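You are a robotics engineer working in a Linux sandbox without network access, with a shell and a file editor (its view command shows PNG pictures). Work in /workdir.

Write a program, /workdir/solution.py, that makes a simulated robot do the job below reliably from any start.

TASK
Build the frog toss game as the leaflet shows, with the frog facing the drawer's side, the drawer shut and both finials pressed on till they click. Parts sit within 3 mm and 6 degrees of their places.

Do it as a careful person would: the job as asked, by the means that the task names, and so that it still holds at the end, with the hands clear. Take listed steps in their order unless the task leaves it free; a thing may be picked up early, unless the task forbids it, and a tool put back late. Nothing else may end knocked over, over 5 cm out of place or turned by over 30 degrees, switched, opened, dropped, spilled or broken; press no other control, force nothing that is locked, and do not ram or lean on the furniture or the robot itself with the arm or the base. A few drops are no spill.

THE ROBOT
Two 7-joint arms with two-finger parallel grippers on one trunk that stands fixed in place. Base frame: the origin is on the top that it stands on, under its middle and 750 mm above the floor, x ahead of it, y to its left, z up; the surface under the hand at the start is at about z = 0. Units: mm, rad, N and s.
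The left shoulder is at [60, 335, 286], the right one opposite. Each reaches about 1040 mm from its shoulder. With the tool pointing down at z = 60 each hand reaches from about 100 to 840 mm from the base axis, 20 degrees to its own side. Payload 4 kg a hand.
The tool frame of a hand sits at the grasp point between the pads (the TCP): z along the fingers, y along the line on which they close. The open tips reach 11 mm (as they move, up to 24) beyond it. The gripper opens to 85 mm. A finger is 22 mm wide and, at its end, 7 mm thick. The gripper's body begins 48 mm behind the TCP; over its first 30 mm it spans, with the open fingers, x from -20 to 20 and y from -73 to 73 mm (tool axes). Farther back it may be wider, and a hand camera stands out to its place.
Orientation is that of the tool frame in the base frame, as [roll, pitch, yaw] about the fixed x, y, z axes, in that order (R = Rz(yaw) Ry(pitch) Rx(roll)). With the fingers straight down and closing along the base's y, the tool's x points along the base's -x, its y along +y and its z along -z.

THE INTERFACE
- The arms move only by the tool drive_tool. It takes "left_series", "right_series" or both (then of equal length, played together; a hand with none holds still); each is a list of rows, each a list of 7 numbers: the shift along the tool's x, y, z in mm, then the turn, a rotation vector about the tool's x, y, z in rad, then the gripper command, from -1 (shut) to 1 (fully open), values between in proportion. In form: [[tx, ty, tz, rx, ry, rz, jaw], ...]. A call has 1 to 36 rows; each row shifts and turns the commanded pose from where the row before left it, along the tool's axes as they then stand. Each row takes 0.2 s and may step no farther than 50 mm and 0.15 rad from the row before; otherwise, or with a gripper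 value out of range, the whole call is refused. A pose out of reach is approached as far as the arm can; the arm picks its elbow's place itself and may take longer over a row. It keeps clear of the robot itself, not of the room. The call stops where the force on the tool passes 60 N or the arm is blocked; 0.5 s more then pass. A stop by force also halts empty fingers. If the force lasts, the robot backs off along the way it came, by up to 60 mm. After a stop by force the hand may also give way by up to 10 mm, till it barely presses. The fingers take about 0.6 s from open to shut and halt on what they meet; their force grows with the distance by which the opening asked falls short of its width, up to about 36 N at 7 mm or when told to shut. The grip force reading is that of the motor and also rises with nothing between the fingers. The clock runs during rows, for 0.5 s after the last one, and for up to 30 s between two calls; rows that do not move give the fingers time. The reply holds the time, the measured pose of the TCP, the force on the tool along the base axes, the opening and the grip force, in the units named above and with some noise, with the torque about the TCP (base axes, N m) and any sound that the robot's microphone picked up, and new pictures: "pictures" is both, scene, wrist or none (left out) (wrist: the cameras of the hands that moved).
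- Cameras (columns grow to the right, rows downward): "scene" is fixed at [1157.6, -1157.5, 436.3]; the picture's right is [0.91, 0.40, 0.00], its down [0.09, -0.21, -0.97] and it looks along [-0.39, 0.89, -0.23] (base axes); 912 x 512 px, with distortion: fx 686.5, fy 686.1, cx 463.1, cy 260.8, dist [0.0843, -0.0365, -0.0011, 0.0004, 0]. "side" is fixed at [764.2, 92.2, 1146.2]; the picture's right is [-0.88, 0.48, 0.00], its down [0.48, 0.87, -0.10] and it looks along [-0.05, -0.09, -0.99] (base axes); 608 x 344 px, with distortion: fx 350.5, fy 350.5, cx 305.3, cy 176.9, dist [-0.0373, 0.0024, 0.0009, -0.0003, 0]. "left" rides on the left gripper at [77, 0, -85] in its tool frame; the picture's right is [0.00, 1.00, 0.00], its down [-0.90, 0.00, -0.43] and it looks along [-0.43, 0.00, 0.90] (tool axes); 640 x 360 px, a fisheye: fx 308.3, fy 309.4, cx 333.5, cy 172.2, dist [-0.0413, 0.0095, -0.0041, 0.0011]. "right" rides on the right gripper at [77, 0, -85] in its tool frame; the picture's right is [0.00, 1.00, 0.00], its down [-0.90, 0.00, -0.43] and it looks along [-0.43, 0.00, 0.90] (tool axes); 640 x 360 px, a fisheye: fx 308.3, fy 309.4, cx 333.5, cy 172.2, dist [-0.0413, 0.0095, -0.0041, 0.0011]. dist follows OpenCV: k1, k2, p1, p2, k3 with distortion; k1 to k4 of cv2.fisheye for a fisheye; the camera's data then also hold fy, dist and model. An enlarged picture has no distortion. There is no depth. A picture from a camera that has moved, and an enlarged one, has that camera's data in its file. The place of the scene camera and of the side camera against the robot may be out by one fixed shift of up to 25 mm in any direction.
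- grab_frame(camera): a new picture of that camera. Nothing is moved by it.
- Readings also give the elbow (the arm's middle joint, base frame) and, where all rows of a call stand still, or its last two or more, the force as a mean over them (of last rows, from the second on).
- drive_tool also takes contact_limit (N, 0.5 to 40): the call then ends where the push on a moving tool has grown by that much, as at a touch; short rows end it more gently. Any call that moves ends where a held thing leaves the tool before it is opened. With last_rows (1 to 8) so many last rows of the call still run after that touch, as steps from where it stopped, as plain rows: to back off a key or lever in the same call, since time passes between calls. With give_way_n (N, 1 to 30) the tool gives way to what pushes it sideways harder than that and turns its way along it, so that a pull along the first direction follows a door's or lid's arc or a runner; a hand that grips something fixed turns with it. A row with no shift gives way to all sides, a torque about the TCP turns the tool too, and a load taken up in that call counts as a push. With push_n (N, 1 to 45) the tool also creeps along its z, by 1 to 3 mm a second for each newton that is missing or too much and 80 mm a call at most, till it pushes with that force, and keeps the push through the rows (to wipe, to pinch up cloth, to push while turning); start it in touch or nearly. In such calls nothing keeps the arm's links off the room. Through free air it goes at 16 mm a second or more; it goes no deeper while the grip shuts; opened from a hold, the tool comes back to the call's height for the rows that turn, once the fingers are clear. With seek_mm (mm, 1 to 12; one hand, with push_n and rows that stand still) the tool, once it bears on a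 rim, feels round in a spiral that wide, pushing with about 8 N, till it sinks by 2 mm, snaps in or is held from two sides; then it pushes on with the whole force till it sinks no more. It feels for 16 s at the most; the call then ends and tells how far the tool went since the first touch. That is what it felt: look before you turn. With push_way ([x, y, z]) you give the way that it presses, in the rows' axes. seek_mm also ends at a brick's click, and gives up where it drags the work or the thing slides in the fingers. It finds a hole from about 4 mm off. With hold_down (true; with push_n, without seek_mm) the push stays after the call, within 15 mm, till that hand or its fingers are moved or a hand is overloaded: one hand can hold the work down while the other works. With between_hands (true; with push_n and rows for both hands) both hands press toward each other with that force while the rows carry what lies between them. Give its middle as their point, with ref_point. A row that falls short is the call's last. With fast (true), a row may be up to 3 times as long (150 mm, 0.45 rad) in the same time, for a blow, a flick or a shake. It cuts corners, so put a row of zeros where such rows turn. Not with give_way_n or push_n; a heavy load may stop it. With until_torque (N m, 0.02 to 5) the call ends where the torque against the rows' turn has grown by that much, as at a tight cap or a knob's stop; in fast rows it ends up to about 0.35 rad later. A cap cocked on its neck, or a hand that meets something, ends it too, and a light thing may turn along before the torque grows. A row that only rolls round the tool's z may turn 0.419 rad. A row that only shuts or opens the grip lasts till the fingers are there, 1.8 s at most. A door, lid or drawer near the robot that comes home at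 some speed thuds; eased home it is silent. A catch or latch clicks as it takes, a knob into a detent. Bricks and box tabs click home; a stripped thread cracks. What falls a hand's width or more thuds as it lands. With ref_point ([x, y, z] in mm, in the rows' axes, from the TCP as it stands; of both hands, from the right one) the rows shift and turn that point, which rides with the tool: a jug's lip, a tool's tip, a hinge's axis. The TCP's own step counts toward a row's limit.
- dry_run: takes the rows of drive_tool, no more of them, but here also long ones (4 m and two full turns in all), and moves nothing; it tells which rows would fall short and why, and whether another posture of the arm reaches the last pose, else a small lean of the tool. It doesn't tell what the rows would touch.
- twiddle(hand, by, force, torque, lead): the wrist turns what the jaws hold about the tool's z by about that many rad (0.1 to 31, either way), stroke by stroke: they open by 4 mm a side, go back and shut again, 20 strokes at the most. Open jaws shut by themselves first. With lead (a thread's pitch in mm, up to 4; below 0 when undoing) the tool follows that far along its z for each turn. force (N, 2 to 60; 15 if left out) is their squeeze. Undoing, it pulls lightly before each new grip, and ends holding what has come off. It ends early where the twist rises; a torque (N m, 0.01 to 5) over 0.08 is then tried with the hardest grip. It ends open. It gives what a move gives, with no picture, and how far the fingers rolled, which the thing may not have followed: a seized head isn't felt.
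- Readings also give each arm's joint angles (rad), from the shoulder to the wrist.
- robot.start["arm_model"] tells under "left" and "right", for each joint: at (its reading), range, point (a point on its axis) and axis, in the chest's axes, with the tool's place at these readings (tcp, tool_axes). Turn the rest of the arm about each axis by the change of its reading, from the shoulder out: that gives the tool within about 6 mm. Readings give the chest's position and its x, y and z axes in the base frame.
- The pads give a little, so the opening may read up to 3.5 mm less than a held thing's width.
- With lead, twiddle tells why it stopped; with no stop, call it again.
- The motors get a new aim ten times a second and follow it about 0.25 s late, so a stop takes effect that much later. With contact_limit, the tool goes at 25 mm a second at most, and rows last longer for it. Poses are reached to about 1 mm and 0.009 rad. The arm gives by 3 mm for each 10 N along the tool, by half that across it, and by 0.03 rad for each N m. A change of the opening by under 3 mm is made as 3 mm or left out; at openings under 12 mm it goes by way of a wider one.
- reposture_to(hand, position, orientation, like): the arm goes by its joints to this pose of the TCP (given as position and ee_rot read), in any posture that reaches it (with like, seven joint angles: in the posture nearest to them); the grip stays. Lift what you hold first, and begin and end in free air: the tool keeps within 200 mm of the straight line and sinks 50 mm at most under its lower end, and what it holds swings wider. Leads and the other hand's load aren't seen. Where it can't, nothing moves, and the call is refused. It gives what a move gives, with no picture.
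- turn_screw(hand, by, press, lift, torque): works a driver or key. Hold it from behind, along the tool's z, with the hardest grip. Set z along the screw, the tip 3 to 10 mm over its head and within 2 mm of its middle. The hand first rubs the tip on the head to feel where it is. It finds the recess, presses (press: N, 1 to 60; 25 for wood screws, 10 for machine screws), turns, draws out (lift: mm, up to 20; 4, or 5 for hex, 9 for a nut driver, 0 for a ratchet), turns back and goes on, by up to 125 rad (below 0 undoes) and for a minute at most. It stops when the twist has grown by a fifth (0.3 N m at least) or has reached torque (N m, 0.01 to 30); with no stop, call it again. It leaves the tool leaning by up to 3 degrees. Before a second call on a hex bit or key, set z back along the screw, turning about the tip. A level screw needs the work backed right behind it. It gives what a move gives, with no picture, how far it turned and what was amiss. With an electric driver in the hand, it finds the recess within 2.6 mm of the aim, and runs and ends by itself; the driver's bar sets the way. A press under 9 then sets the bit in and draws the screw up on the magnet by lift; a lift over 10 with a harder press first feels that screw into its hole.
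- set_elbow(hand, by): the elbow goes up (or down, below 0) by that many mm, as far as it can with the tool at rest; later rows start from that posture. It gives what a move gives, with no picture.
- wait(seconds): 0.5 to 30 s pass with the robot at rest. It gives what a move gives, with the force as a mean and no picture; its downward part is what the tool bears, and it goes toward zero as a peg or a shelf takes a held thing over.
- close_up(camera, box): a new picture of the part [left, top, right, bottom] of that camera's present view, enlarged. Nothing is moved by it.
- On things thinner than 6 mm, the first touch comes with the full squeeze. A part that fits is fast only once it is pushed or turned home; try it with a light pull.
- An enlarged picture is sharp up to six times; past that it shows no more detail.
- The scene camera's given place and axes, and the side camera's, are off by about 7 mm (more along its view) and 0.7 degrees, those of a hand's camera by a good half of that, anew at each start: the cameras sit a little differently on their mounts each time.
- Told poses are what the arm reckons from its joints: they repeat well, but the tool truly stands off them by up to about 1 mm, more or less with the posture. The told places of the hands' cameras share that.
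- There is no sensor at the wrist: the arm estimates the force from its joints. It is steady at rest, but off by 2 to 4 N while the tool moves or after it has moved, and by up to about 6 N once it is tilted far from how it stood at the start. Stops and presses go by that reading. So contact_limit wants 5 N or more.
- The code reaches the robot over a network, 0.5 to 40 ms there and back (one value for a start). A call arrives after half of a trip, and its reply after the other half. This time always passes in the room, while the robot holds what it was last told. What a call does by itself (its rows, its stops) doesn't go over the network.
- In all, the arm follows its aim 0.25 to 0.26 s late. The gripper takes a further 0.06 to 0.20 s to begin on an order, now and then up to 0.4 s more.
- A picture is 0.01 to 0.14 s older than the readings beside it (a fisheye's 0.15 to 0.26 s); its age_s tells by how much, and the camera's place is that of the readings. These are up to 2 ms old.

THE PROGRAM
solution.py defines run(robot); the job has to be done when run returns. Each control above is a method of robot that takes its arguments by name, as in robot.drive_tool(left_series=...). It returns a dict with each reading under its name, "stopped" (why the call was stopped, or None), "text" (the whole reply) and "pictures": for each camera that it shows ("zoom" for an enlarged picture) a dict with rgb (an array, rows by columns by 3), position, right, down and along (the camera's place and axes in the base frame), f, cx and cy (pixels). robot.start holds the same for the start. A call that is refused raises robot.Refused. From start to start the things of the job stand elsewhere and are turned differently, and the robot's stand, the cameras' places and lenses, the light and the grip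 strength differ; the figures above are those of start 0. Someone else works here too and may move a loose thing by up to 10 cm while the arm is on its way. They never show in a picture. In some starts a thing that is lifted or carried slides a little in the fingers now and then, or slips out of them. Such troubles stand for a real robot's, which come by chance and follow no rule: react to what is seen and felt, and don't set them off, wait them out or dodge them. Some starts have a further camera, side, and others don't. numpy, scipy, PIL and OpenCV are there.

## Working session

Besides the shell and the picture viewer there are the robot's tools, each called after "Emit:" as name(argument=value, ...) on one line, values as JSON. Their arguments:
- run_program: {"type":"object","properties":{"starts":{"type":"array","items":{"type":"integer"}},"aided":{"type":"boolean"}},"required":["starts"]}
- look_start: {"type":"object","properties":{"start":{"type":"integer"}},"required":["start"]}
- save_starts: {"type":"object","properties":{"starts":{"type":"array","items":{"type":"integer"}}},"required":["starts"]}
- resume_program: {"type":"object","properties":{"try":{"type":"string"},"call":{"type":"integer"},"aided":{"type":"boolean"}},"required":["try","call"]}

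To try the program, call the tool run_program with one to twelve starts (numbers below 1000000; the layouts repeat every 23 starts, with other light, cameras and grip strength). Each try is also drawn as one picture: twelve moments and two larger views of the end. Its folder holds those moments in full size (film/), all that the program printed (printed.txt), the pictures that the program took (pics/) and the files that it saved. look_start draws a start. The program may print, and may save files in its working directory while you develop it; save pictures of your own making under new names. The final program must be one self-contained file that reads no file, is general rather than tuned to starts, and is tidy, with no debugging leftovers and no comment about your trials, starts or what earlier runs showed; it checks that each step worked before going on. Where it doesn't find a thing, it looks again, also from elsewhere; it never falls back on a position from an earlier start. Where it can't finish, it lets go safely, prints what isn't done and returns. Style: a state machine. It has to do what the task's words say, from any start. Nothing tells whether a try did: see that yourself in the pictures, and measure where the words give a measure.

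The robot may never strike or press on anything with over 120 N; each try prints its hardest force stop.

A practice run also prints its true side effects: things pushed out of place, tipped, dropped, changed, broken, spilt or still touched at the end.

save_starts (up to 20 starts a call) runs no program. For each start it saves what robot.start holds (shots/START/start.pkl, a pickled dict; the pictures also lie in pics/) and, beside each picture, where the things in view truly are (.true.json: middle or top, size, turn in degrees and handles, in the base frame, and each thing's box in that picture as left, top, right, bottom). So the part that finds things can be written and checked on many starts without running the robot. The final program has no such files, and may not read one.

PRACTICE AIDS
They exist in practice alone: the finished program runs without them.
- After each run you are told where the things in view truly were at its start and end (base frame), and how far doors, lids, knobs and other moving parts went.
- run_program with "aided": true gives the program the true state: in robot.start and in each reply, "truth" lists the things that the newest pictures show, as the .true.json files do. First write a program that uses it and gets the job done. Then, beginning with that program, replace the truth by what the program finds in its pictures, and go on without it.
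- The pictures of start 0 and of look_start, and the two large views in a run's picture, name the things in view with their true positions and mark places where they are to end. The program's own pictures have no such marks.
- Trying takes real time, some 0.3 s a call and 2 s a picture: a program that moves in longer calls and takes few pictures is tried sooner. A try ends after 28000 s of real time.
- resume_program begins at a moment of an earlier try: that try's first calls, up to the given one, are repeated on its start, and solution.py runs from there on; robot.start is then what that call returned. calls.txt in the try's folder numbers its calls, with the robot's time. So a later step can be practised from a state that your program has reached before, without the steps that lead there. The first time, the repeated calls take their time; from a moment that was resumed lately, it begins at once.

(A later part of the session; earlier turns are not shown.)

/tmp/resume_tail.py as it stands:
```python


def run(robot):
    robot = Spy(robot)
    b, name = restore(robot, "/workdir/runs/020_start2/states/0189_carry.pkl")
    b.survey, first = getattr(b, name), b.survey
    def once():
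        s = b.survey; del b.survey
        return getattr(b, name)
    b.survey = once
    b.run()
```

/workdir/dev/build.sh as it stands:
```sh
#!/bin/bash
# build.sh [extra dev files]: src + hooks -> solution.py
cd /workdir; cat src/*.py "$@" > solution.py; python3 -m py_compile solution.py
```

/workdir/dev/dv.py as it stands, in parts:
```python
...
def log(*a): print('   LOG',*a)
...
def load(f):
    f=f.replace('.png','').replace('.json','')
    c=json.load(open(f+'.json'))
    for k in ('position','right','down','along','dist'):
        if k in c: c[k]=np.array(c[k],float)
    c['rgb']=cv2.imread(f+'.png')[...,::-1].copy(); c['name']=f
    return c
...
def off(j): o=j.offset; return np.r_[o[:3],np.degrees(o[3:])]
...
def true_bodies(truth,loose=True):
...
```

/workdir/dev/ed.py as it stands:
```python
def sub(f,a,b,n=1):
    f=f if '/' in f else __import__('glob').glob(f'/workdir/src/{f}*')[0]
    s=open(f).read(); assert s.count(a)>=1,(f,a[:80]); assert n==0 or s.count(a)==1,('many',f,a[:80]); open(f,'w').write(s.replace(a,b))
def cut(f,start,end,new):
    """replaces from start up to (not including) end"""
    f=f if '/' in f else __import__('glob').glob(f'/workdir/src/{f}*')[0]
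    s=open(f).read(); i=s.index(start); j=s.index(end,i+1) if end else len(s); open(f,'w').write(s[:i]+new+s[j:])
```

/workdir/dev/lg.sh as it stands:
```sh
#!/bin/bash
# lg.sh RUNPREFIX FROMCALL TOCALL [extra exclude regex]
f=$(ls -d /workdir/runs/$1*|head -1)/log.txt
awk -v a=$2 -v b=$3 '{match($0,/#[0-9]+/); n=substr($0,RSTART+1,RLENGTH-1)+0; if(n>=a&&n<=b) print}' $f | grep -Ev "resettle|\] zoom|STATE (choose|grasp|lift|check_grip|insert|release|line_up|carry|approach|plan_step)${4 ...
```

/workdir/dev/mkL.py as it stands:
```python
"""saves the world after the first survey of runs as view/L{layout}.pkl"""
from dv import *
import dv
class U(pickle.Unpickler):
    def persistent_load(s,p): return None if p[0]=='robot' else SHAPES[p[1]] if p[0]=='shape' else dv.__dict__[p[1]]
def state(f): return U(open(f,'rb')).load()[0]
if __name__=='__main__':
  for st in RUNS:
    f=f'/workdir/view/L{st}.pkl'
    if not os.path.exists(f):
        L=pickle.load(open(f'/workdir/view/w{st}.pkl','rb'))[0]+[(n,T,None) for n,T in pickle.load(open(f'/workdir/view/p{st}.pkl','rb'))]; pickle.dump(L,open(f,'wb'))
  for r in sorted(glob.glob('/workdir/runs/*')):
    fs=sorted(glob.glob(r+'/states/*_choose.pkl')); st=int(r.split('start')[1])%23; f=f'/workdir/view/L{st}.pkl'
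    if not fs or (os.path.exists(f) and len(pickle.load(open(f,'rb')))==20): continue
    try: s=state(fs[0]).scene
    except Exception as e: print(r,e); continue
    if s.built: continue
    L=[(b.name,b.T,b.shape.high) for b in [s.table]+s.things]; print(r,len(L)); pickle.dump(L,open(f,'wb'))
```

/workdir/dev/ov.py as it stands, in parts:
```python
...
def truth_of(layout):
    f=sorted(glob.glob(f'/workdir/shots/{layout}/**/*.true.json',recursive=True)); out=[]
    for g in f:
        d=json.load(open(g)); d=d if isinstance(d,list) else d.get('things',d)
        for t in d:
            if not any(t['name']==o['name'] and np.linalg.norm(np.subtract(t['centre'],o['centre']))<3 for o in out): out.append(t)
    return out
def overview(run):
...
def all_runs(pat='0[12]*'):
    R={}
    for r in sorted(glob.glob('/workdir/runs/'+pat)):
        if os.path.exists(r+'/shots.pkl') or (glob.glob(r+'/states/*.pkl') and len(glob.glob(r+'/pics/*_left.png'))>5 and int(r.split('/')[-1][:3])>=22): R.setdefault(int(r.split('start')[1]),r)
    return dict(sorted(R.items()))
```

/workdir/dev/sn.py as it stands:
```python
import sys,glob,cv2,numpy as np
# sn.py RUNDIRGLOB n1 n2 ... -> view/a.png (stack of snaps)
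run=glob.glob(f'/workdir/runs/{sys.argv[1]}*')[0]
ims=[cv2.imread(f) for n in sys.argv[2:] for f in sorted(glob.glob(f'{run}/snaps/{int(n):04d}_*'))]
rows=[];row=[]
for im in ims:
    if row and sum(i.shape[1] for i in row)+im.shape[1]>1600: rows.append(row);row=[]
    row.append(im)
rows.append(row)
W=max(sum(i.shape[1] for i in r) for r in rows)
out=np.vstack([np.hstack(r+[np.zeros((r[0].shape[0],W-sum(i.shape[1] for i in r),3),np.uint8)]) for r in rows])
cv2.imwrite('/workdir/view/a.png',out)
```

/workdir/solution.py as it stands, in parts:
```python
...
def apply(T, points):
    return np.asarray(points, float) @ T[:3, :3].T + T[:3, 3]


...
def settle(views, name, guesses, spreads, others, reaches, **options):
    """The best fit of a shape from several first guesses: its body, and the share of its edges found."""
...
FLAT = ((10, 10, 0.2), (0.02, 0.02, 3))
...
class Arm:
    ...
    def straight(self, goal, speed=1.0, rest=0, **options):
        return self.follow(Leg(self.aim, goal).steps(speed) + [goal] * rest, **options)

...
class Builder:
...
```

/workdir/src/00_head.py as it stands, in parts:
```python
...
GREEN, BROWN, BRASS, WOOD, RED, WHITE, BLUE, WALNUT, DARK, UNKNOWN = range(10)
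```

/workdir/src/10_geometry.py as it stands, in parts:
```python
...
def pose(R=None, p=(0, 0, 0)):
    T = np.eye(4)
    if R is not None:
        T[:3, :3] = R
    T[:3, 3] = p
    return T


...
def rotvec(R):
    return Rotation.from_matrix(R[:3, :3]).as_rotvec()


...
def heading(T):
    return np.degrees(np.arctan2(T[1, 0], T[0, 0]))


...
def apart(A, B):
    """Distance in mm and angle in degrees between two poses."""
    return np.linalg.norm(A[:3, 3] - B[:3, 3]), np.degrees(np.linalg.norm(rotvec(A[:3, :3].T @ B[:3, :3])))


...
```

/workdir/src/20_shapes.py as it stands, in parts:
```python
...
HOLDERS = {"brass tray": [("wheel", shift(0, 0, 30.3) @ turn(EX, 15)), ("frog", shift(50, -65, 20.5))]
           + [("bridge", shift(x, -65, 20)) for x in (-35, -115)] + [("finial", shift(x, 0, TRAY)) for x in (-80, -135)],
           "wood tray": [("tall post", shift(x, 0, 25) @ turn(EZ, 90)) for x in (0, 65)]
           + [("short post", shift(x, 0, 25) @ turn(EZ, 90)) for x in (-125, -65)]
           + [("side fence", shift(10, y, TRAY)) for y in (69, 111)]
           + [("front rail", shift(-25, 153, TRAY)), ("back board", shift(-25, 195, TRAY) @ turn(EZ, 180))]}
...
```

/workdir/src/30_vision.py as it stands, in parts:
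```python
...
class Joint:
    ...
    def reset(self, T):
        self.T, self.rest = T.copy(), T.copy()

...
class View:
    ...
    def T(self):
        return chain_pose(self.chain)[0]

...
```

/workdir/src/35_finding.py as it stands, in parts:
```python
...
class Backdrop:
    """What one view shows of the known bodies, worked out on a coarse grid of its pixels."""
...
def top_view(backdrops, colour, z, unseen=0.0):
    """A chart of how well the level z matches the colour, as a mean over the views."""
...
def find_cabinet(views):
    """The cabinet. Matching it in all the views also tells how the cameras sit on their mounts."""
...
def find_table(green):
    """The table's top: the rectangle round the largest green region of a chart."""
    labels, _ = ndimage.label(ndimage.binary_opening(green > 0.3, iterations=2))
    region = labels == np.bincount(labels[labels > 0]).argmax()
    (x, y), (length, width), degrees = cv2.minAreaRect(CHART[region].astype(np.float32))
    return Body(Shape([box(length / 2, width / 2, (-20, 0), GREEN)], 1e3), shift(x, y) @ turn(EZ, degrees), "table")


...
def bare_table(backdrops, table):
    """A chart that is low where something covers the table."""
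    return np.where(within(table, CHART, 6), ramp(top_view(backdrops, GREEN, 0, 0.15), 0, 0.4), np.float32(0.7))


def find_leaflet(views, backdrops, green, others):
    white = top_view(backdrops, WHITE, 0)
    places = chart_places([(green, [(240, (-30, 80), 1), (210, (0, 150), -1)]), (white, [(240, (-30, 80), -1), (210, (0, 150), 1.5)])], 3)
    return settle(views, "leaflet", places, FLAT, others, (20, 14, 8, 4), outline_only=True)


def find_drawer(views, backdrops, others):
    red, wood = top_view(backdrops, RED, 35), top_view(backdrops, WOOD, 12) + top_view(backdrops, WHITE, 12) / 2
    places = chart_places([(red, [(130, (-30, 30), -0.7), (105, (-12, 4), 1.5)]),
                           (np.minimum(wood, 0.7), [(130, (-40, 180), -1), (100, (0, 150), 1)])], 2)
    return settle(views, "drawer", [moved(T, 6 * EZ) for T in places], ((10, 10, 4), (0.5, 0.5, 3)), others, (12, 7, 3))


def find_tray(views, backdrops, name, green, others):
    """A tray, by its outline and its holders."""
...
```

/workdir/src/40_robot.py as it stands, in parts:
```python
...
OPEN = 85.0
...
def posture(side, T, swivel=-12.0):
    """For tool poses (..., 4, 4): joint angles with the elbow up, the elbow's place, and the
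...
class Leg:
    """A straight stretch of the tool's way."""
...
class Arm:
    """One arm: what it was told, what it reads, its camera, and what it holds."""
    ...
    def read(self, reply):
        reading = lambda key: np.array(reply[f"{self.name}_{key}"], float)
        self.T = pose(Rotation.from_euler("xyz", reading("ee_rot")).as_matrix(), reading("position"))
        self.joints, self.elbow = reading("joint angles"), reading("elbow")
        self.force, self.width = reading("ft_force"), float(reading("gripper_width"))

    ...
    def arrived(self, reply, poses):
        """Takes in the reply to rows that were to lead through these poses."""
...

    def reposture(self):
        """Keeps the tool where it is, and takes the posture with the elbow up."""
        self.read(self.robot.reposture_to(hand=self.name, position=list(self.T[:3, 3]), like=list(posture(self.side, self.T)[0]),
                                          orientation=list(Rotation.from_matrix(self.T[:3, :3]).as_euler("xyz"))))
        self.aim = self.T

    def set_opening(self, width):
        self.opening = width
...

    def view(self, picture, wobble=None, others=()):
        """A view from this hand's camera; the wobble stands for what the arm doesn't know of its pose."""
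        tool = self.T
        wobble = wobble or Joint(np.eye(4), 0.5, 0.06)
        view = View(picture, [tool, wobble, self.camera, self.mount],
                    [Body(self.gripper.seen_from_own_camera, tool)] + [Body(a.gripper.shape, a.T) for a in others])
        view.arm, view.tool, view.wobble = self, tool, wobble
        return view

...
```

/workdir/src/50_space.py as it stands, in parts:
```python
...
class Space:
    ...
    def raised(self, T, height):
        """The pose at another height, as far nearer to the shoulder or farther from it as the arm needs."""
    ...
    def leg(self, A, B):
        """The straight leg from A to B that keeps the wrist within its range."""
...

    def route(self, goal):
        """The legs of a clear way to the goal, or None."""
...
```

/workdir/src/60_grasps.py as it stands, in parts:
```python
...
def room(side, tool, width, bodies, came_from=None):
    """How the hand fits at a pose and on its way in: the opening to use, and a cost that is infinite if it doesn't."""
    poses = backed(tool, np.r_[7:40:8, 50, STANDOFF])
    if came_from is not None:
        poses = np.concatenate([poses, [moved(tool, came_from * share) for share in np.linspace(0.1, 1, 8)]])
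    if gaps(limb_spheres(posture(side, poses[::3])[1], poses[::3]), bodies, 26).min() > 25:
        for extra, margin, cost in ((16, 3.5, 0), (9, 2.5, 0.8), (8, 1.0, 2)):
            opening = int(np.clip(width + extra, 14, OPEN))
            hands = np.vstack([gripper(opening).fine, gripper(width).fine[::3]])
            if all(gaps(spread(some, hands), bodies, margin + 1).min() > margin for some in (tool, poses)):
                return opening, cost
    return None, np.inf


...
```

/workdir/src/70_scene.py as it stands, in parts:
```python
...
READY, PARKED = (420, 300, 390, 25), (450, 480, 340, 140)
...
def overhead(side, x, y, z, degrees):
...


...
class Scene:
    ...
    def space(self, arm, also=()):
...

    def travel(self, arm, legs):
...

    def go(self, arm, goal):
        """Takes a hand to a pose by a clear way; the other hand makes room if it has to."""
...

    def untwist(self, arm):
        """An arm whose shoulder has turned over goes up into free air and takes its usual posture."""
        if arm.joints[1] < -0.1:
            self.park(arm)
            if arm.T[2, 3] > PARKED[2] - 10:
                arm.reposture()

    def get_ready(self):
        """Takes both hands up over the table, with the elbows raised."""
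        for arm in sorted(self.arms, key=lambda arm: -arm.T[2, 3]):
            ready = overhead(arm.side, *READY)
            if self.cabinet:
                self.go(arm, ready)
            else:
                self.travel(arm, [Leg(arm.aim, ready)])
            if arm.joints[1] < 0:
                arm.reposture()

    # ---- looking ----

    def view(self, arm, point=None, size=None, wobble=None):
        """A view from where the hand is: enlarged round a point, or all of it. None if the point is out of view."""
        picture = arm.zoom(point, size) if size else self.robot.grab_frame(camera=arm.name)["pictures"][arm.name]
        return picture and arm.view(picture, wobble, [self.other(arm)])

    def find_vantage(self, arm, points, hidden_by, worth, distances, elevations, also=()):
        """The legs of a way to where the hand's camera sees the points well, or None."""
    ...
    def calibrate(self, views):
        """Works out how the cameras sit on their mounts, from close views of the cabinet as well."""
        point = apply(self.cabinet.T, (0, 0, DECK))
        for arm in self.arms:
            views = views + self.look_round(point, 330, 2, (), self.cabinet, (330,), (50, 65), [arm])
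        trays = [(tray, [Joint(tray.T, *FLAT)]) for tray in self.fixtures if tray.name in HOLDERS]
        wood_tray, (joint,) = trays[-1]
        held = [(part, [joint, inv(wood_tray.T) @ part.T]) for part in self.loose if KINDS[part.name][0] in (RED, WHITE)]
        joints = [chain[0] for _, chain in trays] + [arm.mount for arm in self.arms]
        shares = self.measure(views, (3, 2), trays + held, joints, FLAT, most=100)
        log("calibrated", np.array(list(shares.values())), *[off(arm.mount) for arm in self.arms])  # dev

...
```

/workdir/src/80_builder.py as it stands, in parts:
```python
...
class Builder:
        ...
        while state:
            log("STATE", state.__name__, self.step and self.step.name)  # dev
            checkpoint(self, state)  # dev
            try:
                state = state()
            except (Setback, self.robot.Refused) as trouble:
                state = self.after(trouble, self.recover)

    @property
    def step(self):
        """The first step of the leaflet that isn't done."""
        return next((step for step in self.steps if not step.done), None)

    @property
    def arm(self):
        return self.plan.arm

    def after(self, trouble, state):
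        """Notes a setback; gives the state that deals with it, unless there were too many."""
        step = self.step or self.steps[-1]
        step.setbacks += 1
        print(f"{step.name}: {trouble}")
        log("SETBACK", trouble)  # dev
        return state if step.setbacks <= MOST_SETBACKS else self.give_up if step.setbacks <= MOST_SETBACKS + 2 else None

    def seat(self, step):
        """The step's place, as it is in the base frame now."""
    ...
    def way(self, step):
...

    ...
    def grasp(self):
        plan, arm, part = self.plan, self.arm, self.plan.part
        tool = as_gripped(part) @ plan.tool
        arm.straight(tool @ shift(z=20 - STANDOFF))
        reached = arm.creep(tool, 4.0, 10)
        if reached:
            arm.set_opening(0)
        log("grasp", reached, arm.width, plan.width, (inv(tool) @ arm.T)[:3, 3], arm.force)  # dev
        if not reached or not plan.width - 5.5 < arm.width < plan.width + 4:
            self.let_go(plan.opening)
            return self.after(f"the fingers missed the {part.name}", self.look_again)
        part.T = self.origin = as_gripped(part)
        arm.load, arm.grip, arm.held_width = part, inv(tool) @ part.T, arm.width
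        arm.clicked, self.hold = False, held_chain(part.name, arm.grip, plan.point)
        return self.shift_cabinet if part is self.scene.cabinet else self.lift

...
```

View /workdir/view/a.png

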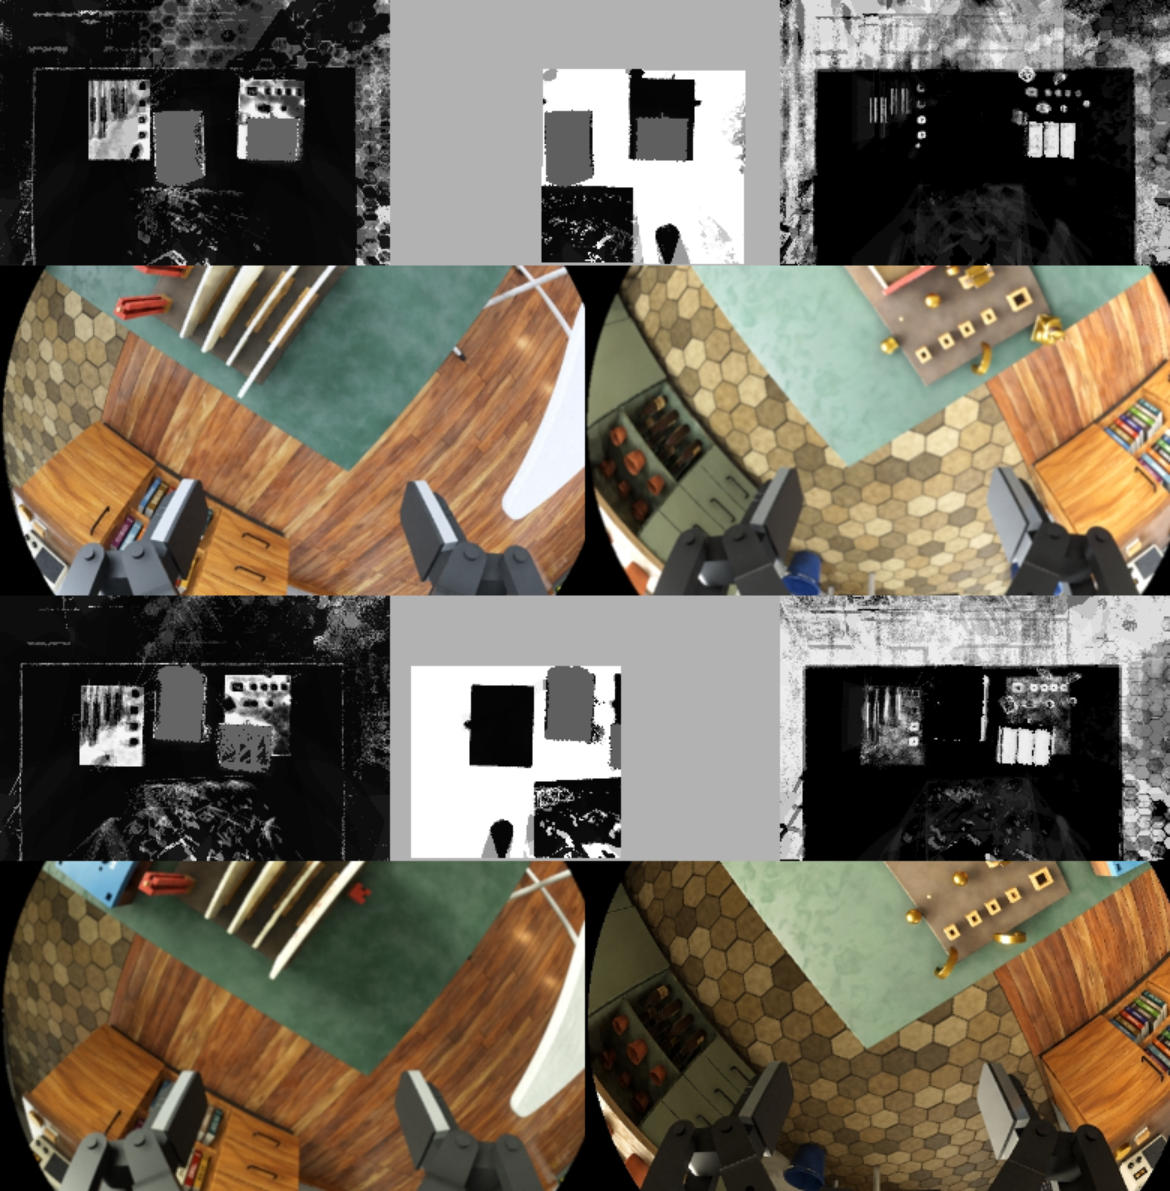

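```bash
cd /workdir/dev; cat ed.py | head -20; python3 - <<'E'
from ed import *
sub('35','''    """The table's top: the rectangle round the largest green region of a chart."""
    labels, _ = ndimage.label(ndimage.binary_opening(green > 0.3, iterations=2))
    region = labels == np.bincount(labels[labels > 0]).argmax()
''','''    """The table's top: the rectangle round the large green regions of a chart."""
    labels, _ = ndimage.label(ndimage.binary_opening(green > 0.3, iterations=2))
    areas = np.bincount(labels[labels > 0])
    region = (areas > 0.1 * areas.max())[labels]
''')
E
cat > t12.py <<'E'
from ov import *
R=all_runs()
for st in [int(a) for a in sys.argv[1:]] or R:
    if st==28: continue
    arms,vs=overview(R[st]); c,s=find_cabinet(vs); S=[s]
    bd=[Backdrop(v,[c]) for v in vs]; G=top_view(bd,GREEN,0); tb=find_table(G); dr,s=find_drawer(vs,bd,[tb,c]); S.append(s)
    labels,_=ndimage.label(ndimage.binary_opening(G>0.3,iterations=2)); ar=np.sort(np.bincount(labels[labels>0]))[::-1][:4]
    B=[tb,c,dr]; bd=[Backdrop(v,B[1:]) for v in vs]; g=bare_table(bd,tb); tr={b.name:b for b in true_bodies(truth_of(st%23))[::-1]}; E=[]
    for n in HOLDERS:
        t,s=find_tray(vs,bd,n,g,B); B.append(t); S.append(s)
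        E.append(np.round(apart(t.T,tr[n].T)).tolist() if n in tr else None)
    bd=[Backdrop(v,B[1:]) for v in vs]; l,s=find_leaflet(vs,bd,bare_table(bd,tb),B); S.append(s)
    print(st,tb.T[:2,3].round(),tb.shape.high[:2].round(),ar,np.array(S),E,l.T[:2,3].round(),round(heading(l.T)),flush=True)
E
(python3 t12.py 0 1 3 4 6 7 8 9 10 11 12 13 > /tmp/a.txt 2>&1 &  python3 t12.py 14 15 16 17 18 19 20 21 22 23 27 > /tmp/b.txt 2>&1; wait); cat /tmp/a.txt /tmp/b.txt | sed -E 's/ +/ /g'
```

```text
def sub(f,a,b,n=1):
    f=f if '/' in f else __import__('glob').glob(f'/workdir/src/{f}*')[0]
    s=open(f).read(); assert s.count(a)>=1,(f,a[:80]); assert n==0 or s.count(a)==1,('many',f,a[:80]); open(f,'w').write(s.replace(a,b))
def cut(f,start,end,new):
    """replaces from start up to (not including) end"""
    f=f if '/' in f else __import__('glob').glob(f'/workdir/src/{f}*')[0]
    s=open(f).read(); i=s.index(start); j=s.index(end,i+1) if end else len(s); open(f,'w').write(s[:i]+new+s[j:])
0 [357. 48.] [648. 417.] [19574 28 0] [0.85 0.8 0.72 0.5 0.64] [[1.0, 0.0], [2.0, 0.0]] [340. 92.] 84
1 [333. 0.] [654. 393.] [17501 24 13 0] [0.77 0.77 0.7 0.58 0.58] [[1.0, 0.0], [1.0, 0.0]] [264. 34.] 87
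3 [360. 51.] [420. 651.] [19367 672 0] [0.8 0.73 0.71 0.54 0.6 ] [[0.0, 1.0], [1.0, 0.0]] [309. -57.] 79
4 [333. 51.] [393. 651.] [16718 114 26 18] [0.78 0.72 0.76 0.53 0.61] [[2.0, 0.0], [2.0, 0.0]] [266. -10.] 93
6 [360. -6.] [654. 420.] [18611 419 0] [0.69 0.76 0.72 0.49 0.55] [[1.0, 0.0], [1.0, 1.0]] [312. -62.] 85
7 [360. -9.] [651. 420.] [17803 153 129 56] [0.75 0.74 0.73 0.53 0.55] [[2.0, 0.0], [2.0, 0.0]] [313. -19.] 82
8 [360. 0.] [654. 420.] [19396 230 178 56] [0.8 0.79 0.75 0.53 0.6 ] [[1.0, 0.0], [1.0, 0.0]] [311. -0.] 103
9 [360. 48.] [648. 420.] [17162 330 215 129] [0.83 0.75 0.75 0.51 0.59] [[2.0, 0.0], [1.0, 1.0]] [337. 19.] 94
10 [336. -54.] [396. 654.] [17110 94 0] [0.77 0.77 0.77 0.52 0.61] [[1.0, 0.0], [1.0, 0.0]] [265. -35.] 90
11 [360. -3.] [420. 651.] [19242 86 48 0] [0.88 0.75 0.78 0.55 0.64] [[2.0, 0.0], [1.0, 0.0]] [365. 139.] 94
12 [333. -0.] [393. 648.] [9669 7087 52 0] [0.74 0.72 0.71 0.49 0.59] [[1.0, 0.0], [1.0, 0.0]] [257. 15.] 88
13 [336. 54.] [396. 648.] [17244 62 0] [0.72 0.69 0.74 0.56 0.6 ] [[2.0, 0.0], [2.0, 1.0]] [274. 55.] 90
14 [357. 3.] [651. 417.] [17867 212 53 23] [0.88 0.82 0.78 0.58 0.63] [[1.0, 0.0], [0.0, 0.0]] [312. -15.] 81
15 [ 324. -174.] [424. 649.] [14193 56 0] [0.81 0.84 0.75 0.47 0.66] [[2.0, 0.0], [0.0, 0.0]] [ 252. -132.] 135
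16 [333. -51.] [393. 651.] [16994 13 0] [0.78 0.67 0.73 0.49 0.61] [[2.0, 0.0], [1.0, 0.0]] [273. 19.] 94
17 [333. 51.] [393. 651.] [17096 44 28 13] [0.73 0.68 0.72 0.49 0.58] [[0.0, 0.0], [1.0, 0.0]] [257. 34.] 91
18 [360. -3.] [420. 651.] [18557 200 40 37] [0.76 0.82 0.69 0.55 0.62] [[1.0, 0.0], [1.0, 0.0]] [309. -38.] 90
19 [360. -0.] [654. 420.] [18445 117 64 50] [0.82 0.81 0.78 0.53 0.6 ] [[1.0, 0.0], [1.0, 0.0]] [308. 22.] 86
20 [360. 51.] [651. 420.] [18166 189 174 0] [0.81 0.75 0.78 0.53 0.62] [[1.0, 0.0], [0.0, 1.0]] [309. 14.] 90
21 [333. 3.] [393. 651.] [17012 0] [0.73 0.75 0.74 0.52 0.6 ] [[1.0, 0.0], [1.0, 0.0]] [263. 6.] 90
22 [336. -54.] [660. 396.] [18038 135 102 18] [0.76 0.73 0.66 0.49 0.61] [[1.0, 0.0], [1.0, 0.0]] [286. 29.] 88
23 [360. 48.] [420. 654.] [18652 657 13 0] [0.75 0.65 0.69 0.44 0.57] [[1.0, 0.0], [1.0, 0.0]] [341. 93.] 84
27 [333. 54.] [393. 648.] [9825 5277 676 207] [0.72 0.75 0.73 0.51 0.59] [[1.0, 0.0], [0.0, 0.0]] [266. -10.] 93
```

```bash
cd /workdir/dev; W=150 ./lg.sh 023_start23 88 128 "STATE|TEXT|confirm|lumps" | sed -E 's/wob.*//; s/stopped in row ([0-9]+).*/row \1/' ; W=150 ./lg.sh 023_start23 208 235 "STATE|TEXT|confirm|lumps" | sed -E 's/wob.*//; s/stopped in row ([0-9]+).*/row \1/' | head -9; W=150 ./lg.sh 023_start13 125 149 "STATE|TEXT|confirm|lumps" | sed -E 's/wob.*//; s/stopped in row ([0-9]+).*/row \1/' | tail -8
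```

```text
[113.8 #90] standoff cabinet 0.87 [0.9 -0.92 0.09] 0.0
[119.3 #93] grasp True 53.2 53 [-0.43 -0.63 -0.53] [0.3 0.3 1.2]
[124.8 #95] STOP drive_tool row 25
[124.8 #95] SETBACK the cabinet didn't get to its place: row 25
[131.5 #98] SETBACK the cabinet slipped out of the fingers
[154.5 #107] cabinet [527.62 41.2 -0.02] head 45.1 tilt 0.1 0.72
[154.5 #107] place [500. 30. 0.] head -10.0 tilt 0.0 []
[161.9 #110] standoff cabinet 0.54 [1. 0.95 0.01] 0.2
[166.1 #112] STOP drive_tool row 13
[166.1 #112] grasp False 57.6 53 [-0.15 0.26 -9.32] [-1. -0.6 2.4]
[170.0 #115] SETBACK the fingers missed the cabinet
[197.1 #124] place [500. 30. 0.] head -10.0 tilt 0.0 []
[203.1 #127] standoff cabinet 0.52 [0.93 -1.79 0.09] 0.2
[318.8 #210] standoff wheel 0.95 [1.23 -1.46 -0.22] 8.5
[323.0 #212] STOP drive_tool row 13
[323.0 #212] grasp False 13.9 3 [-0.48 0.35 -10.09] [-0.9 -0.5 1.9]
[326.9 #215] SETBACK the fingers missed the wheel
[334.9 #224] look again wheel 0.86 [2. 1.66]
[334.9 #224] plan ('right', 'wheel', ([0., 0., 10.]), (3), 19, 19, 'lean', 14, 0) 0.0 267 1
[338.9 #227] standoff wheel 0.95 [-3.14 -1.57 0.07] 0.4
[344.1 #230] grasp True 2.9 3 [-0.14 -0.85 -0.92] [2. -0.4 2.5]
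[346.8 #232] grip wheel 1 [0.87] [0.87] [0.41 2.01 -0.19 0.59 -1.37 -0.18] 
[168.1 #137] place [449.47 40.02 0.] head -10.2 tilt 0.0 []
[168.1 #137] plan ('right', 'drawer', ([0, 28, 24]), (70), 85, 85, 'lean', 10, 10) 0.28 102 1
[171.8 #140] standoff drawer 0.8 [-0.16 -0.14 -0.18] 0.1
[178.2 #143] grasp True 70.0 70 [-0.45 -0.66 -1.31] [0. 0.4 0.8]
[181.7 #145] grip drawer 1 [0.85] [0.85] [-1.13 0.56 2.21 0.11 -0.47 0.08] 
[187.2 #147] watch None [-0.99 0.17 0.]
[187.2 #148] grip drawer 1 [0.86] [0.86 0.] [-1.33 0.39 2.56 -0.01 -0.49 -0.01] 
[187.2 #148] SETBACK the cabinet isn't where it was
```

```bash
cd /workdir; python3 dev/sn.py 023_start23 110 127 210 227 ; cat dev/fake.py | head -70
```

```text
"""Runs the state machine with perfect perception and a kinematic arm."""
import sys; sys.path.insert(0,'/workdir/dev')
import dv; from dv import *
import io,collections
G=dv.__dict__
VERB=os.environ.get('V')
LOG=[]
def _log(*a):
    LOG.append(' '.join(map(str,a)))
    if VERB and a[0] not in ('resettle','grasp','grip','line up','entry','entered','inserted','short','check','standoff','lowered'): print('   ',LOG[-1][:200])
G.update(log=_log,snap=lambda *a:None,checkpoint=lambda *a:None)
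class FView:
    def __init__(s,T): s.T=T; s.wobble=Joint(np.eye(4),1,1)
CAM=pose(np.c_[[0,1,0],unit([-0.9,0,-0.43]),unit([-0.43,0,0.9])],(77,0,-85))
class W: pass
class FArm(Arm):
    def __init__(s,robot,name,side):
        s.robot,s.name,s.side=robot,name,side; s.T=s.aim=overhead(side,*SURVEY[-1]); s.opening=s.width=OPEN; s.camera=CAM
        s.mount=Joint(np.eye(4),4,.5); s.load=s.grip=s.held_width=s.stopped=None; s.clicked=False; s.force=np.zeros(3); s.upd()
    def upd(s): s.joints,s.elbow,_=posture(s.side,s.T)
    def follow(s,poses,**o):
        W.rows+=len(poses)+3; b=W.b
        s.width=s.opening if s.opening>0 else (b.plan.width if b.state=='grasp' or s.load else 0)
        P=np.array(poses); sl=posture(s.side,P)[2].min()
        if sl<-0.15: W.notes.append(f'slack {sl:.2f} in {b.state} {b.step and b.step.name}')
        others=[x for x in b.scene.things if x is not s.load and x is not (b.plan and b.plan.part) and x is not (b.step and b.step.part)]
        sp=spread(P,s.gripper.fine); g=min((gaps(sp,[x],2,table=False).min(),x.name) for x in others); g=min(g,(gaps(sp,[],2).min(),'table'))
        if g[0]<0.5: W.notes.append(f'hand gap {g[0]:.1f} {g[1]} in {b.state} {b.step and b.step.name}')
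        s.T=s.aim=poses[-1]; s.upd()
        if s.load: s.load.T=s.T@s.grip
        if s.load and s.load.name=='finial' and b.state=='insert': s.clicked=True
        return True
    def can_follow(s,legs): W.dry+=1; return True
    def press(s,f): pass
    def resettle(s): pass
    def reposture(s): pass
    def zoom(s,*a): return True
    def view(s,p,wobble=None,others=()): W.pics+=1; return FView(s.T@s.camera)
G['Arm']=FArm
G['settle']=lambda views,name,guesses,*a,**k:(Body(SHAPES[name],guesses[0],name),1.0)
def _fit(views,targets,*a,**k):
    for b,ch in targets: b.T=chain_pose(ch)[0]
    return [1.0]*len(targets)
G['fit']=_fit
Scene.view=lambda s,arm,*a,**k: arm.view(None)
def _survey(s):
    if s.table is None:
        B=W.B; s.table,s.cabinet=B[:2]; s.fixtures=[b for b in B if b.name in('brass tray','wood tray')]+[b for b in B if b.name=='leaflet']; s.loose=[b for b in B if b.name in KINDS]
    else: s.get_ready()
Scene.survey=_survey
Scene.look_again=lambda s,part,g=(): bool(s.look_round(part.middle,100,3,(),part))
Scene.search=lambda s,p:None
class Rob:
    class Refused(Exception): pass
def _log2(*a):
    if a[0]=='STATE':
        W.b.state=a[1]; W.states.append((a[1],a[2],time.time()))
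    _log(*a)
G['log']=_log2
def load_world(st):
    L=pickle.load(open(f'/workdir/view/L{st}.pkl','rb'))
    return [Body(SHAPES[n] if n!='table' else Shape([box(h[0],h[1],(-20,0),GREEN)],1e3),T,n) for n,T,h in L]
def simulate(B,tag):
    W.B=B; W.rows=W.dry=W.pics=0; W.notes=[]; W.states=[]; LOG.clear(); t0=time.time()
    b=W.b=Builder(Rob()); c0=B[1].T.copy()
    import contextlib; buf=io.StringIO()
    with contextlib.redirect_stdout(sys.stdout if VERB else buf): b.run()
    slow=[f'{s[0]}/{s[1]} {n[2]-s[2]:.0f}s' for s,n in zip(W.states,W.states[1:]) if n[2]-s[2]>12]
    rest=[s[1] for s in W.states if s[0]=='put_down']; nowatch=sum(l.startswith('watch None') for l in LOG)
    print(f'== {tag}: cab {c0[:2,3].round()},{heading(c0):.0f} -> {B[1].T[:2,3].round()},{heading(B[1].T):.0f} rows {W.rows} dry {W.dry} cpu {time.time()-t0:.0f} rests {rest} nowatch {nowatch}',slow)
```

View /workdir/view/a.png

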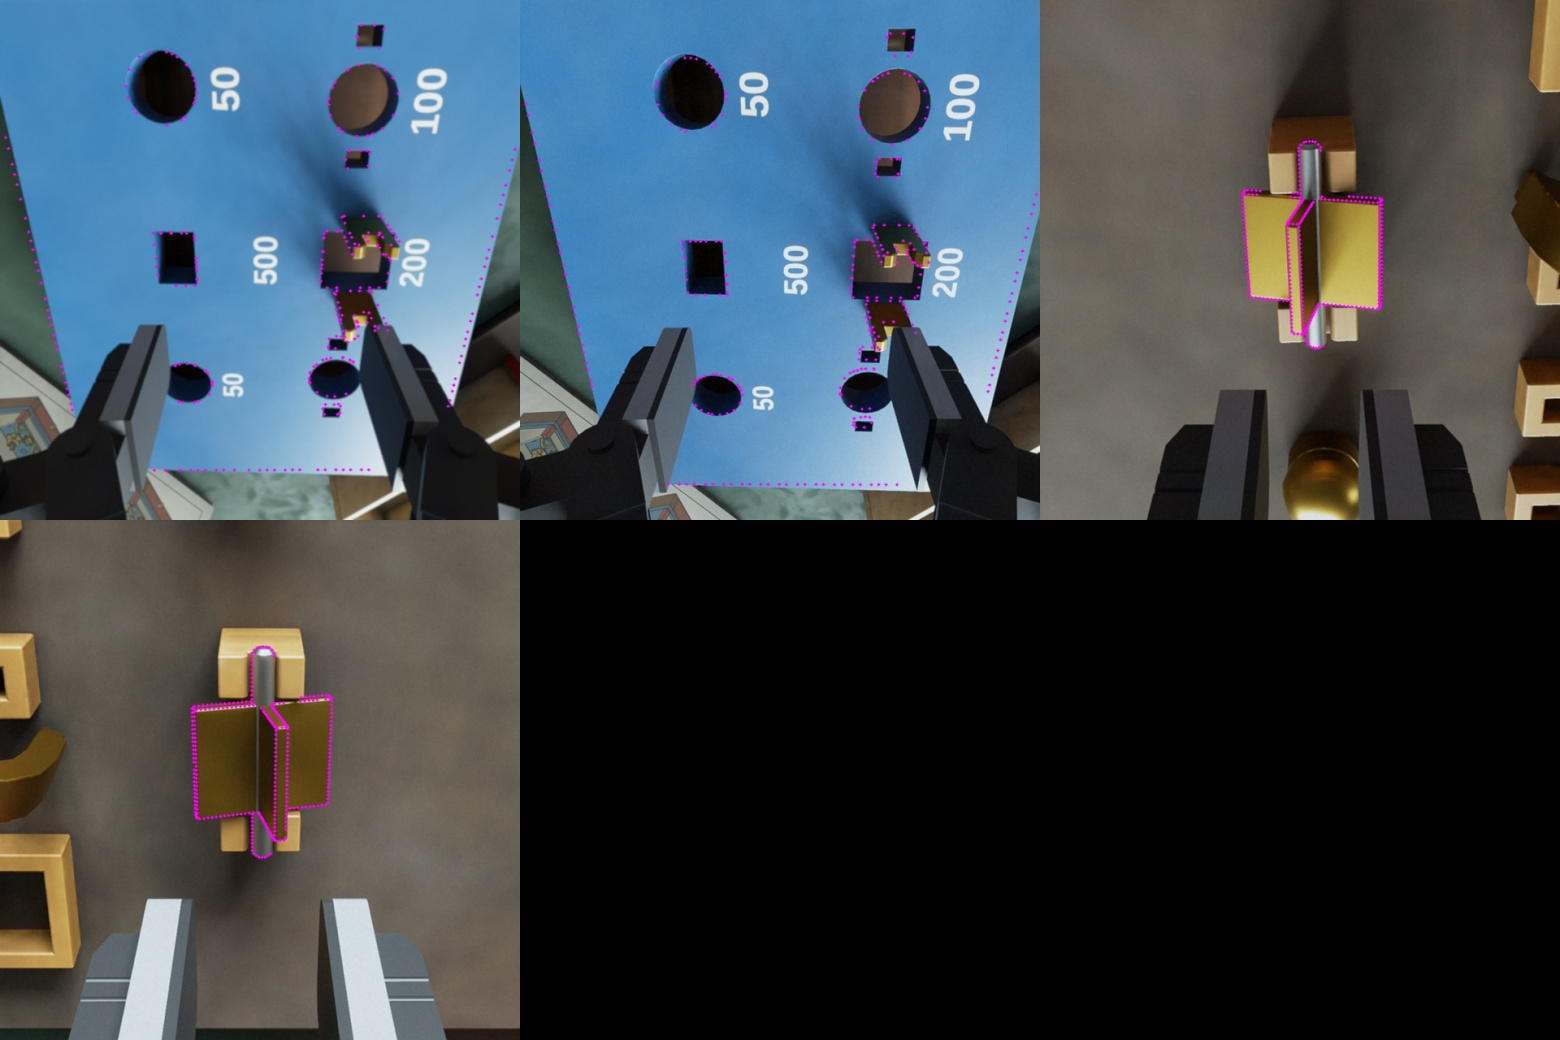

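```bash
cd /workdir/dev; cat resume.sh; python3 - <<'E'
from ed import *
# --- arm ---
sub('40','''    def reposture(self):
        """Keeps the tool where it is, and takes the posture with the elbow up."""
        self.read(self.robot.reposture_to(hand=self.name, position=list(self.T[:3, 3]), like=list(posture(self.side, self.T)[0]),
                                          orientation=list(Rotation.from_matrix(self.T[:3, :3]).as_euler("xyz"))))
        self.aim = self.T
''','''    @property
    def twisted(self):
        """Whether the shoulder has turned over, or a joint is wound round the other way."""
        return self.joints[1] < -0.1 or np.abs(self.joints - posture(self.side, self.T)[0])[3:].max() > 2.5

    def reposture(self, T):
        """Goes to a pose by its joints, into the posture with the elbow up."""
        self.read(self.robot.reposture_to(hand=self.name, position=list(T[:3, 3]), like=list(posture(self.side, T)[0]),
                                          orientation=list(Rotation.from_matrix(T[:3, :3]).as_euler("xyz"))))
        self.aim = self.T
''')
sub('40','''    def view(self, picture, wobble=None, others=()):''','''    def shut_on(self, width):
        """Shuts the fingers in small steps, so that they don't jerk a thing of this width."""
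        steps = [*np.arange(min(self.opening, width + 10) - 3.2, max(width - 4, 0), -3.2), 0.0]
        self.opening = 0
        reply = self.robot.drive_tool(**{f"{self.name}_series": [[0] * 6 + [float(2 * w / OPEN - 1)] for w in steps]})
        self.arrived(reply, [self.aim])

    def view(self, picture, wobble=None, others=()):''')
sub('80','''            arm.set_opening(0)
        log("grasp"''','''            arm.shut_on(plan.width)
        log("grasp"''')
sub('60','opening = int(np.clip(width + extra, 14, OPEN))','opening = int(min(max(width, 7) + extra, OPEN))')
cut('70','    def untwist(self, arm):','    # ---- looking ----','''    def untwist(self, arm):
        """A twisted arm goes up into free air and takes its usual posture."""
        if arm.twisted:
            parked = overhead(arm.side, *PARKED)
            self.travel(arm, self.space(arm).route(parked) or self.space(arm).route(pose(arm.aim[:3, :3], parked[:3, 3])))
            if arm.T[2, 3] > PARKED[2] - 10:
                arm.reposture(parked)

    def get_ready(self):
        """Takes both hands up over the table, with the elbows raised."""
        for arm in sorted(self.arms, key=lambda arm: -arm.T[2, 3]):
            ready = overhead(arm.side, *READY)
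            if self.cabinet:
                self.go(arm, ready)
            elif arm.twisted or arm.joints[1] < 0:
                self.travel(arm, [Leg(arm.aim, pose(arm.aim[:3, :3], ready[:3, 3]))])
                arm.reposture(ready)
            else:
                self.travel(arm, [self.space(arm).leg(arm.aim, ready)])
            if arm.joints[1] < 0:
                arm.reposture(ready)

''')
sub('70','''        log("calibrated",''','''        for arm in self.arms:
            arm.mount.spread /= 50
            arm.mount.reset(arm.mount.T)
        log("calibrated",''')
sub('70','''*[off(arm.mount) for arm in self.arms])  # dev''','''*[np.r_[arm.mount.T[:3, 3], np.degrees(rotvec(arm.mount.T))] for arm in self.arms])  # dev''')
E
cat > t13.py <<'E'
from dv import *
class R: pass
for st in range(23):
    s=pickle.load(open(f'/workdir/shots/{st}/start.pkl','rb')); r=R(); r.start=s; out=[]
    for n,sd in (('left',1),('right',-1)):
        a=Arm(r,n,sd); d=a.joints-posture(sd,a.T)[0]; out.append(f'{n[0]} z{a.T[2,3]:.0f} q2 {a.joints[1]:.2f} q7 {a.joints[6]:.2f} d7 {d[6]:.1f} {"TW" if a.twisted else "  "}')
    print(st,*out)
E
python3 t13.py; grep -A3 "joint" ../runs/023_start28/log.txt | head -3; head -3 ../runs/023_start28/log.txt | cut -c1-250
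```

```text
#!/bin/bash
# resume.sh STATEFILE [extra]: build a solution.py that goes on from a saved state
cd /workdir; f=$(realpath $1); shift
cat > /tmp/resume_tail.py <<E2


def run(robot):
    robot = Spy(robot)
    b, name = restore(robot, "$f")
    b.survey, first = getattr(b, name), b.survey
    def once():
        s = b.survey; del b.survey
        return getattr(b, name)
    b.survey = once
    b.run()
E2
dev/build.sh dev/hook.py /tmp/resume_tail.py "$@"
0 l z328 q2 0.22 q7 2.67 d7 -0.3    r z296 q2 0.35 q7 2.47 d7 -0.4   
1 l z374 q2 0.11 q7 2.51 d7 -0.2    r z376 q2 -0.49 q7 2.34 d7 -0.8 TW
2 l z297 q2 0.29 q7 2.55 d7 -0.4    r z366 q2 0.29 q7 2.53 d7 -0.4   
3 l z373 q2 0.15 q7 2.46 d7 -0.2    r z298 q2 0.57 q7 2.45 d7 -0.7   
4 l z365 q2 0.25 q7 2.60 d7 -0.3    r z331 q2 0.33 q7 2.48 d7 -0.4   
5 l z292 q2 0.41 q7 2.43 d7 -0.3    r z339 q2 -0.53 q7 2.31 d7 -0.8 TW
6 l z364 q2 0.18 q7 2.42 d7 -0.2    r z329 q2 0.58 q7 2.46 d7 5.5 TW
7 l z354 q2 0.17 q7 2.44 d7 -0.2    r z359 q2 0.30 q7 2.52 d7 -0.4   
8 l z306 q2 0.35 q7 2.48 d7 -0.4    r z282 q2 0.55 q7 2.48 d7 -0.6   
9 l z298 q2 0.36 q7 2.46 d7 -0.4    r z325 q2 0.31 q7 2.51 d7 -0.4   
10 l z301 q2 0.63 q7 2.48 d7 -0.3    r z368 q2 0.46 q7 2.33 d7 -0.7   
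11 l z303 q2 0.38 q7 2.43 d7 -0.4    r z330 q2 0.34 q7 2.46 d7 -0.5   
12 l z301 q2 0.61 q7 2.40 d7 -0.7    r z369 q2 0.29 q7 2.53 d7 -0.4   
13 l z372 q2 0.23 q7 2.63 d7 -0.3    r z293 q2 0.36 q7 2.46 d7 -0.4   
14 l z333 q2 0.28 q7 2.59 d7 -0.3    r z312 q2 0.58 q7 2.46 d7 5.6 TW
15 l z294 q2 0.34 q7 2.47 d7 -0.5    r z343 q2 0.29 q7 2.54 d7 -0.3   
16 l z285 q2 0.36 q7 2.49 d7 -0.3    r z344 q2 -0.56 q7 2.29 d7 5.4 TW
17 l z343 q2 0.33 q7 2.50 d7 -0.3    r z324 q2 0.47 q7 2.59 d7 5.7 TW
18 l z361 q2 0.16 q7 2.44 d7 -0.2    r z377 q2 0.28 q7 2.55 d7 -0.4   
19 l z291 q2 0.30 q7 2.55 d7 -0.4    r z299 q2 0.67 q7 2.39 d7 5.4 TW
20 l z361 q2 0.28 q7 2.57 d7 -0.3    r z312 q2 0.36 q7 2.46 d7 -0.4   
21 l z307 q2 0.27 q7 2.59 d7 -0.3    r z372 q2 0.38 q7 2.44 d7 -0.6   
22 l z329 q2 0.39 q7 2.46 d7 -0.3    r z286 q2 0.68 q7 2.35 d7 5.4 TW
[  12.1 #5] TEXT drive_tool left hand out of reach, approached as far as the arm can: row 2 (row 2: joint 6, 7 at its end (1 is at the shoulder); short by 26.0 mm and 0.087 rad)
[  12.1 #5] SETBACK an arm was stopped while it looked over the table
[  12.1 #5] STATE recover drawer
[   0.0 #0] STATE survey drawer
[   4.2 #1] resettle left [-0.1 -0.2 -0.2] 0.26 q [ 1.18  0.47  1.75  1.5  -0.47  1.72 -3.06] elbow [  40. -125.  -44.]
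[   6.1 #2] resettle right [ 0.  -0.1  0.1] 0.14 q [-0.9   0.4  -1.45  1.45  0.4   1.64  2.19] elbow [  43. -184.  -25.]
```

```bash
cd /workdir/dev; python3 - <<'E'
from ed import *
sub('40','''    @property
    def twisted(self):
        """Whether the shoulder has turned over, or a joint is wound round the other way."""
        return self.joints[1] < -0.1 or np.abs(self.joints - posture(self.side, self.T)[0])[3:].max() > 2.5
''','''    def twisted(self, T):
        """Whether the shoulder has turned over, or a joint is wound round otherwise than the pose T needs."""
        return self.joints[1] < -0.05 or np.abs(self.joints - posture(self.side, T)[0])[3:].max() > 2.5
''')
sub('70','''        if arm.twisted:
            parked''','''        if arm.twisted(arm.T):
            parked''')
sub('70','''            if self.cabinet:
                self.go(arm, ready)
            elif arm.twisted or arm.joints[1] < 0:
                self.travel(arm, [Leg(arm.aim, pose(arm.aim[:3, :3], ready[:3, 3]))])
                arm.reposture(ready)
            else:
                self.travel(arm, [self.space(arm).leg(arm.aim, ready)])
            if arm.joints[1] < 0:
                arm.reposture(ready)
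''','''            if self.cabinet:
                self.go(arm, ready)
            else:
                arm.straight(pose(arm.aim[:3, :3], ready[:3, 3]) if arm.twisted(ready) else ready, rest=2)
            if arm.twisted(ready) or arm.joints[1] < 0:
                arm.reposture(ready)
''')
E
cat > /tmp/x.py <<'E'


def _after_lift(self):
    s = self.scene; tray = s.fixtures[0]
    v = s.view(self.arm)
    t, sh = settle([v], 'brass tray', [tray.T], FLAT, [x for x in s.scenery if x is not tray], (6, 3, 1.5))
    print('tray', sh, apply(t.T, (-50, -30, 0)) - apply(tray.T, (-50, -30, 0)), self.arm.width)
    print(self.robot.wait(seconds=2)['text'][-100:])
Builder.check_grip = _after_lift
E
./resume.sh ../runs/023_start10/states/0170_grasp.pkl /tmp/x.py 2>&1 | tail -3; ls -la ../solution.py
```

```text
realpath: ../runs/023_start10/states/0170_grasp.pkl: No such file or directory
-rw-r--r-- 1 agent agent 130122 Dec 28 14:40 ../solution.py
```

```bash
cd /workdir; sed -i 's|cd /workdir; f=$(realpath $1); shift|cd /workdir; f=$(ls /workdir/runs/$1*/states/$2*.pkl \| head -1); echo $f; shift; shift|; s|# resume.sh STATEFILE|# resume.sh RUNPREFIX NNNN|' dev/resume.sh; dev/resume.sh 023_start10 0170 /tmp/x.py
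```

```text
/workdir/runs/023_start10/states/0170_grasp.pkl
```

Emit:
resume_program(try="023_start10", call=170)

```text
start 10: the program ran to its end; ended at 239 s after 6 calls; force stops 0; side effects: sapo bridge1 on the floor; sapo wheel is still touched; picture: runs/024_start10/film.png
truly, at the start (base frame, mm): frog game cabinet middle [460.0, -47.0, 48.0], turned -165.0 degrees; short post middle [420.0, 246.0, 38.0], turned 12.0 degrees; short post middle [468.0, 294.0, 38.0], turned -147.0 degrees; tall post middle [574.0, 177.0, 77.0], turned 93.0 degrees; tall post middle [639.0, 180.0, 77.0], turned 93.0 degrees; back board middle [539.0, 370.0, 61.0], turned -177.0 degrees; front rail middle [541.0, 328.0, 23.0], turned -177.0 degrees; side fence middle [579.0, 288.0, 58.0], turned -177.0 degrees; side fence middle [581.0, 246.0, 58.0], turned -177.0 degrees; brass bridge middle [641.0, -433.0, 31.0], turned 119.0 degrees; brass bridge middle [664.0, -319.0, 31.0], turned -121.0 degrees; brass frog middle [605.0, -240.0, 38.0], turned 96.0 degrees; paddle wheel middle [555.0, -325.0, 30.0], turned 86.0 degrees; token drawer middle [385.0, -391.0, 30.0], turned -13.0 degrees; finial middle [592.0, -451.0, 20.0], turned -17.0 degrees; finial middle [550.0, -405.0, 20.0], turned 86.0 degrees
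truly, at the end (base frame, mm): frog game cabinet middle [449.0, -40.0, 48.0], turned 80.0 degrees; short post middle [420.0, 246.0, 38.0], turned 12.0 degrees; short post middle [468.0, 294.0, 38.0], turned -147.0 degrees; tall post middle [574.0, 177.0, 77.0], turned 93.0 degrees; tall post middle [639.0, 180.0, 77.0], turned 93.0 degrees; back board middle [539.0, 370.0, 61.0], turned -177.0 degrees; front rail middle [541.0, 328.0, 23.0], turned -177.0 degrees; side fence middle [579.0, 288.0, 58.0], turned -177.0 degrees; side fence middle [581.0, 246.0, 58.0], turned -177.0 degrees; brass bridge middle [639.0, -433.0, 31.0], turned 119.0 degrees; brass bridge middle [621.0, -346.0, -744.0], turned -114.0 degrees; brass frog middle [416.0, -35.0, 88.0], turned 81.0 degrees; paddle wheel middle [555.0, -326.0, 70.0], turned 83.0 degrees; token drawer middle [484.0, -45.0, 32.0], turned 80.0 degrees; finial middle [589.0, -451.0, 20.0], turned -17.0 degrees; finial middle [548.0, -405.0, 20.0], turned 86.0 degrees
tray 0.8879595848202322 [-1.78  0.74  0.02] 2.9
0]
chest position: [0.0, 0.2, 285.9]
chest axes: [[1.0, 0.0, 0.0], [0.0, 1.0, 0.0], [0.0, 0.0, 1.0]]
```

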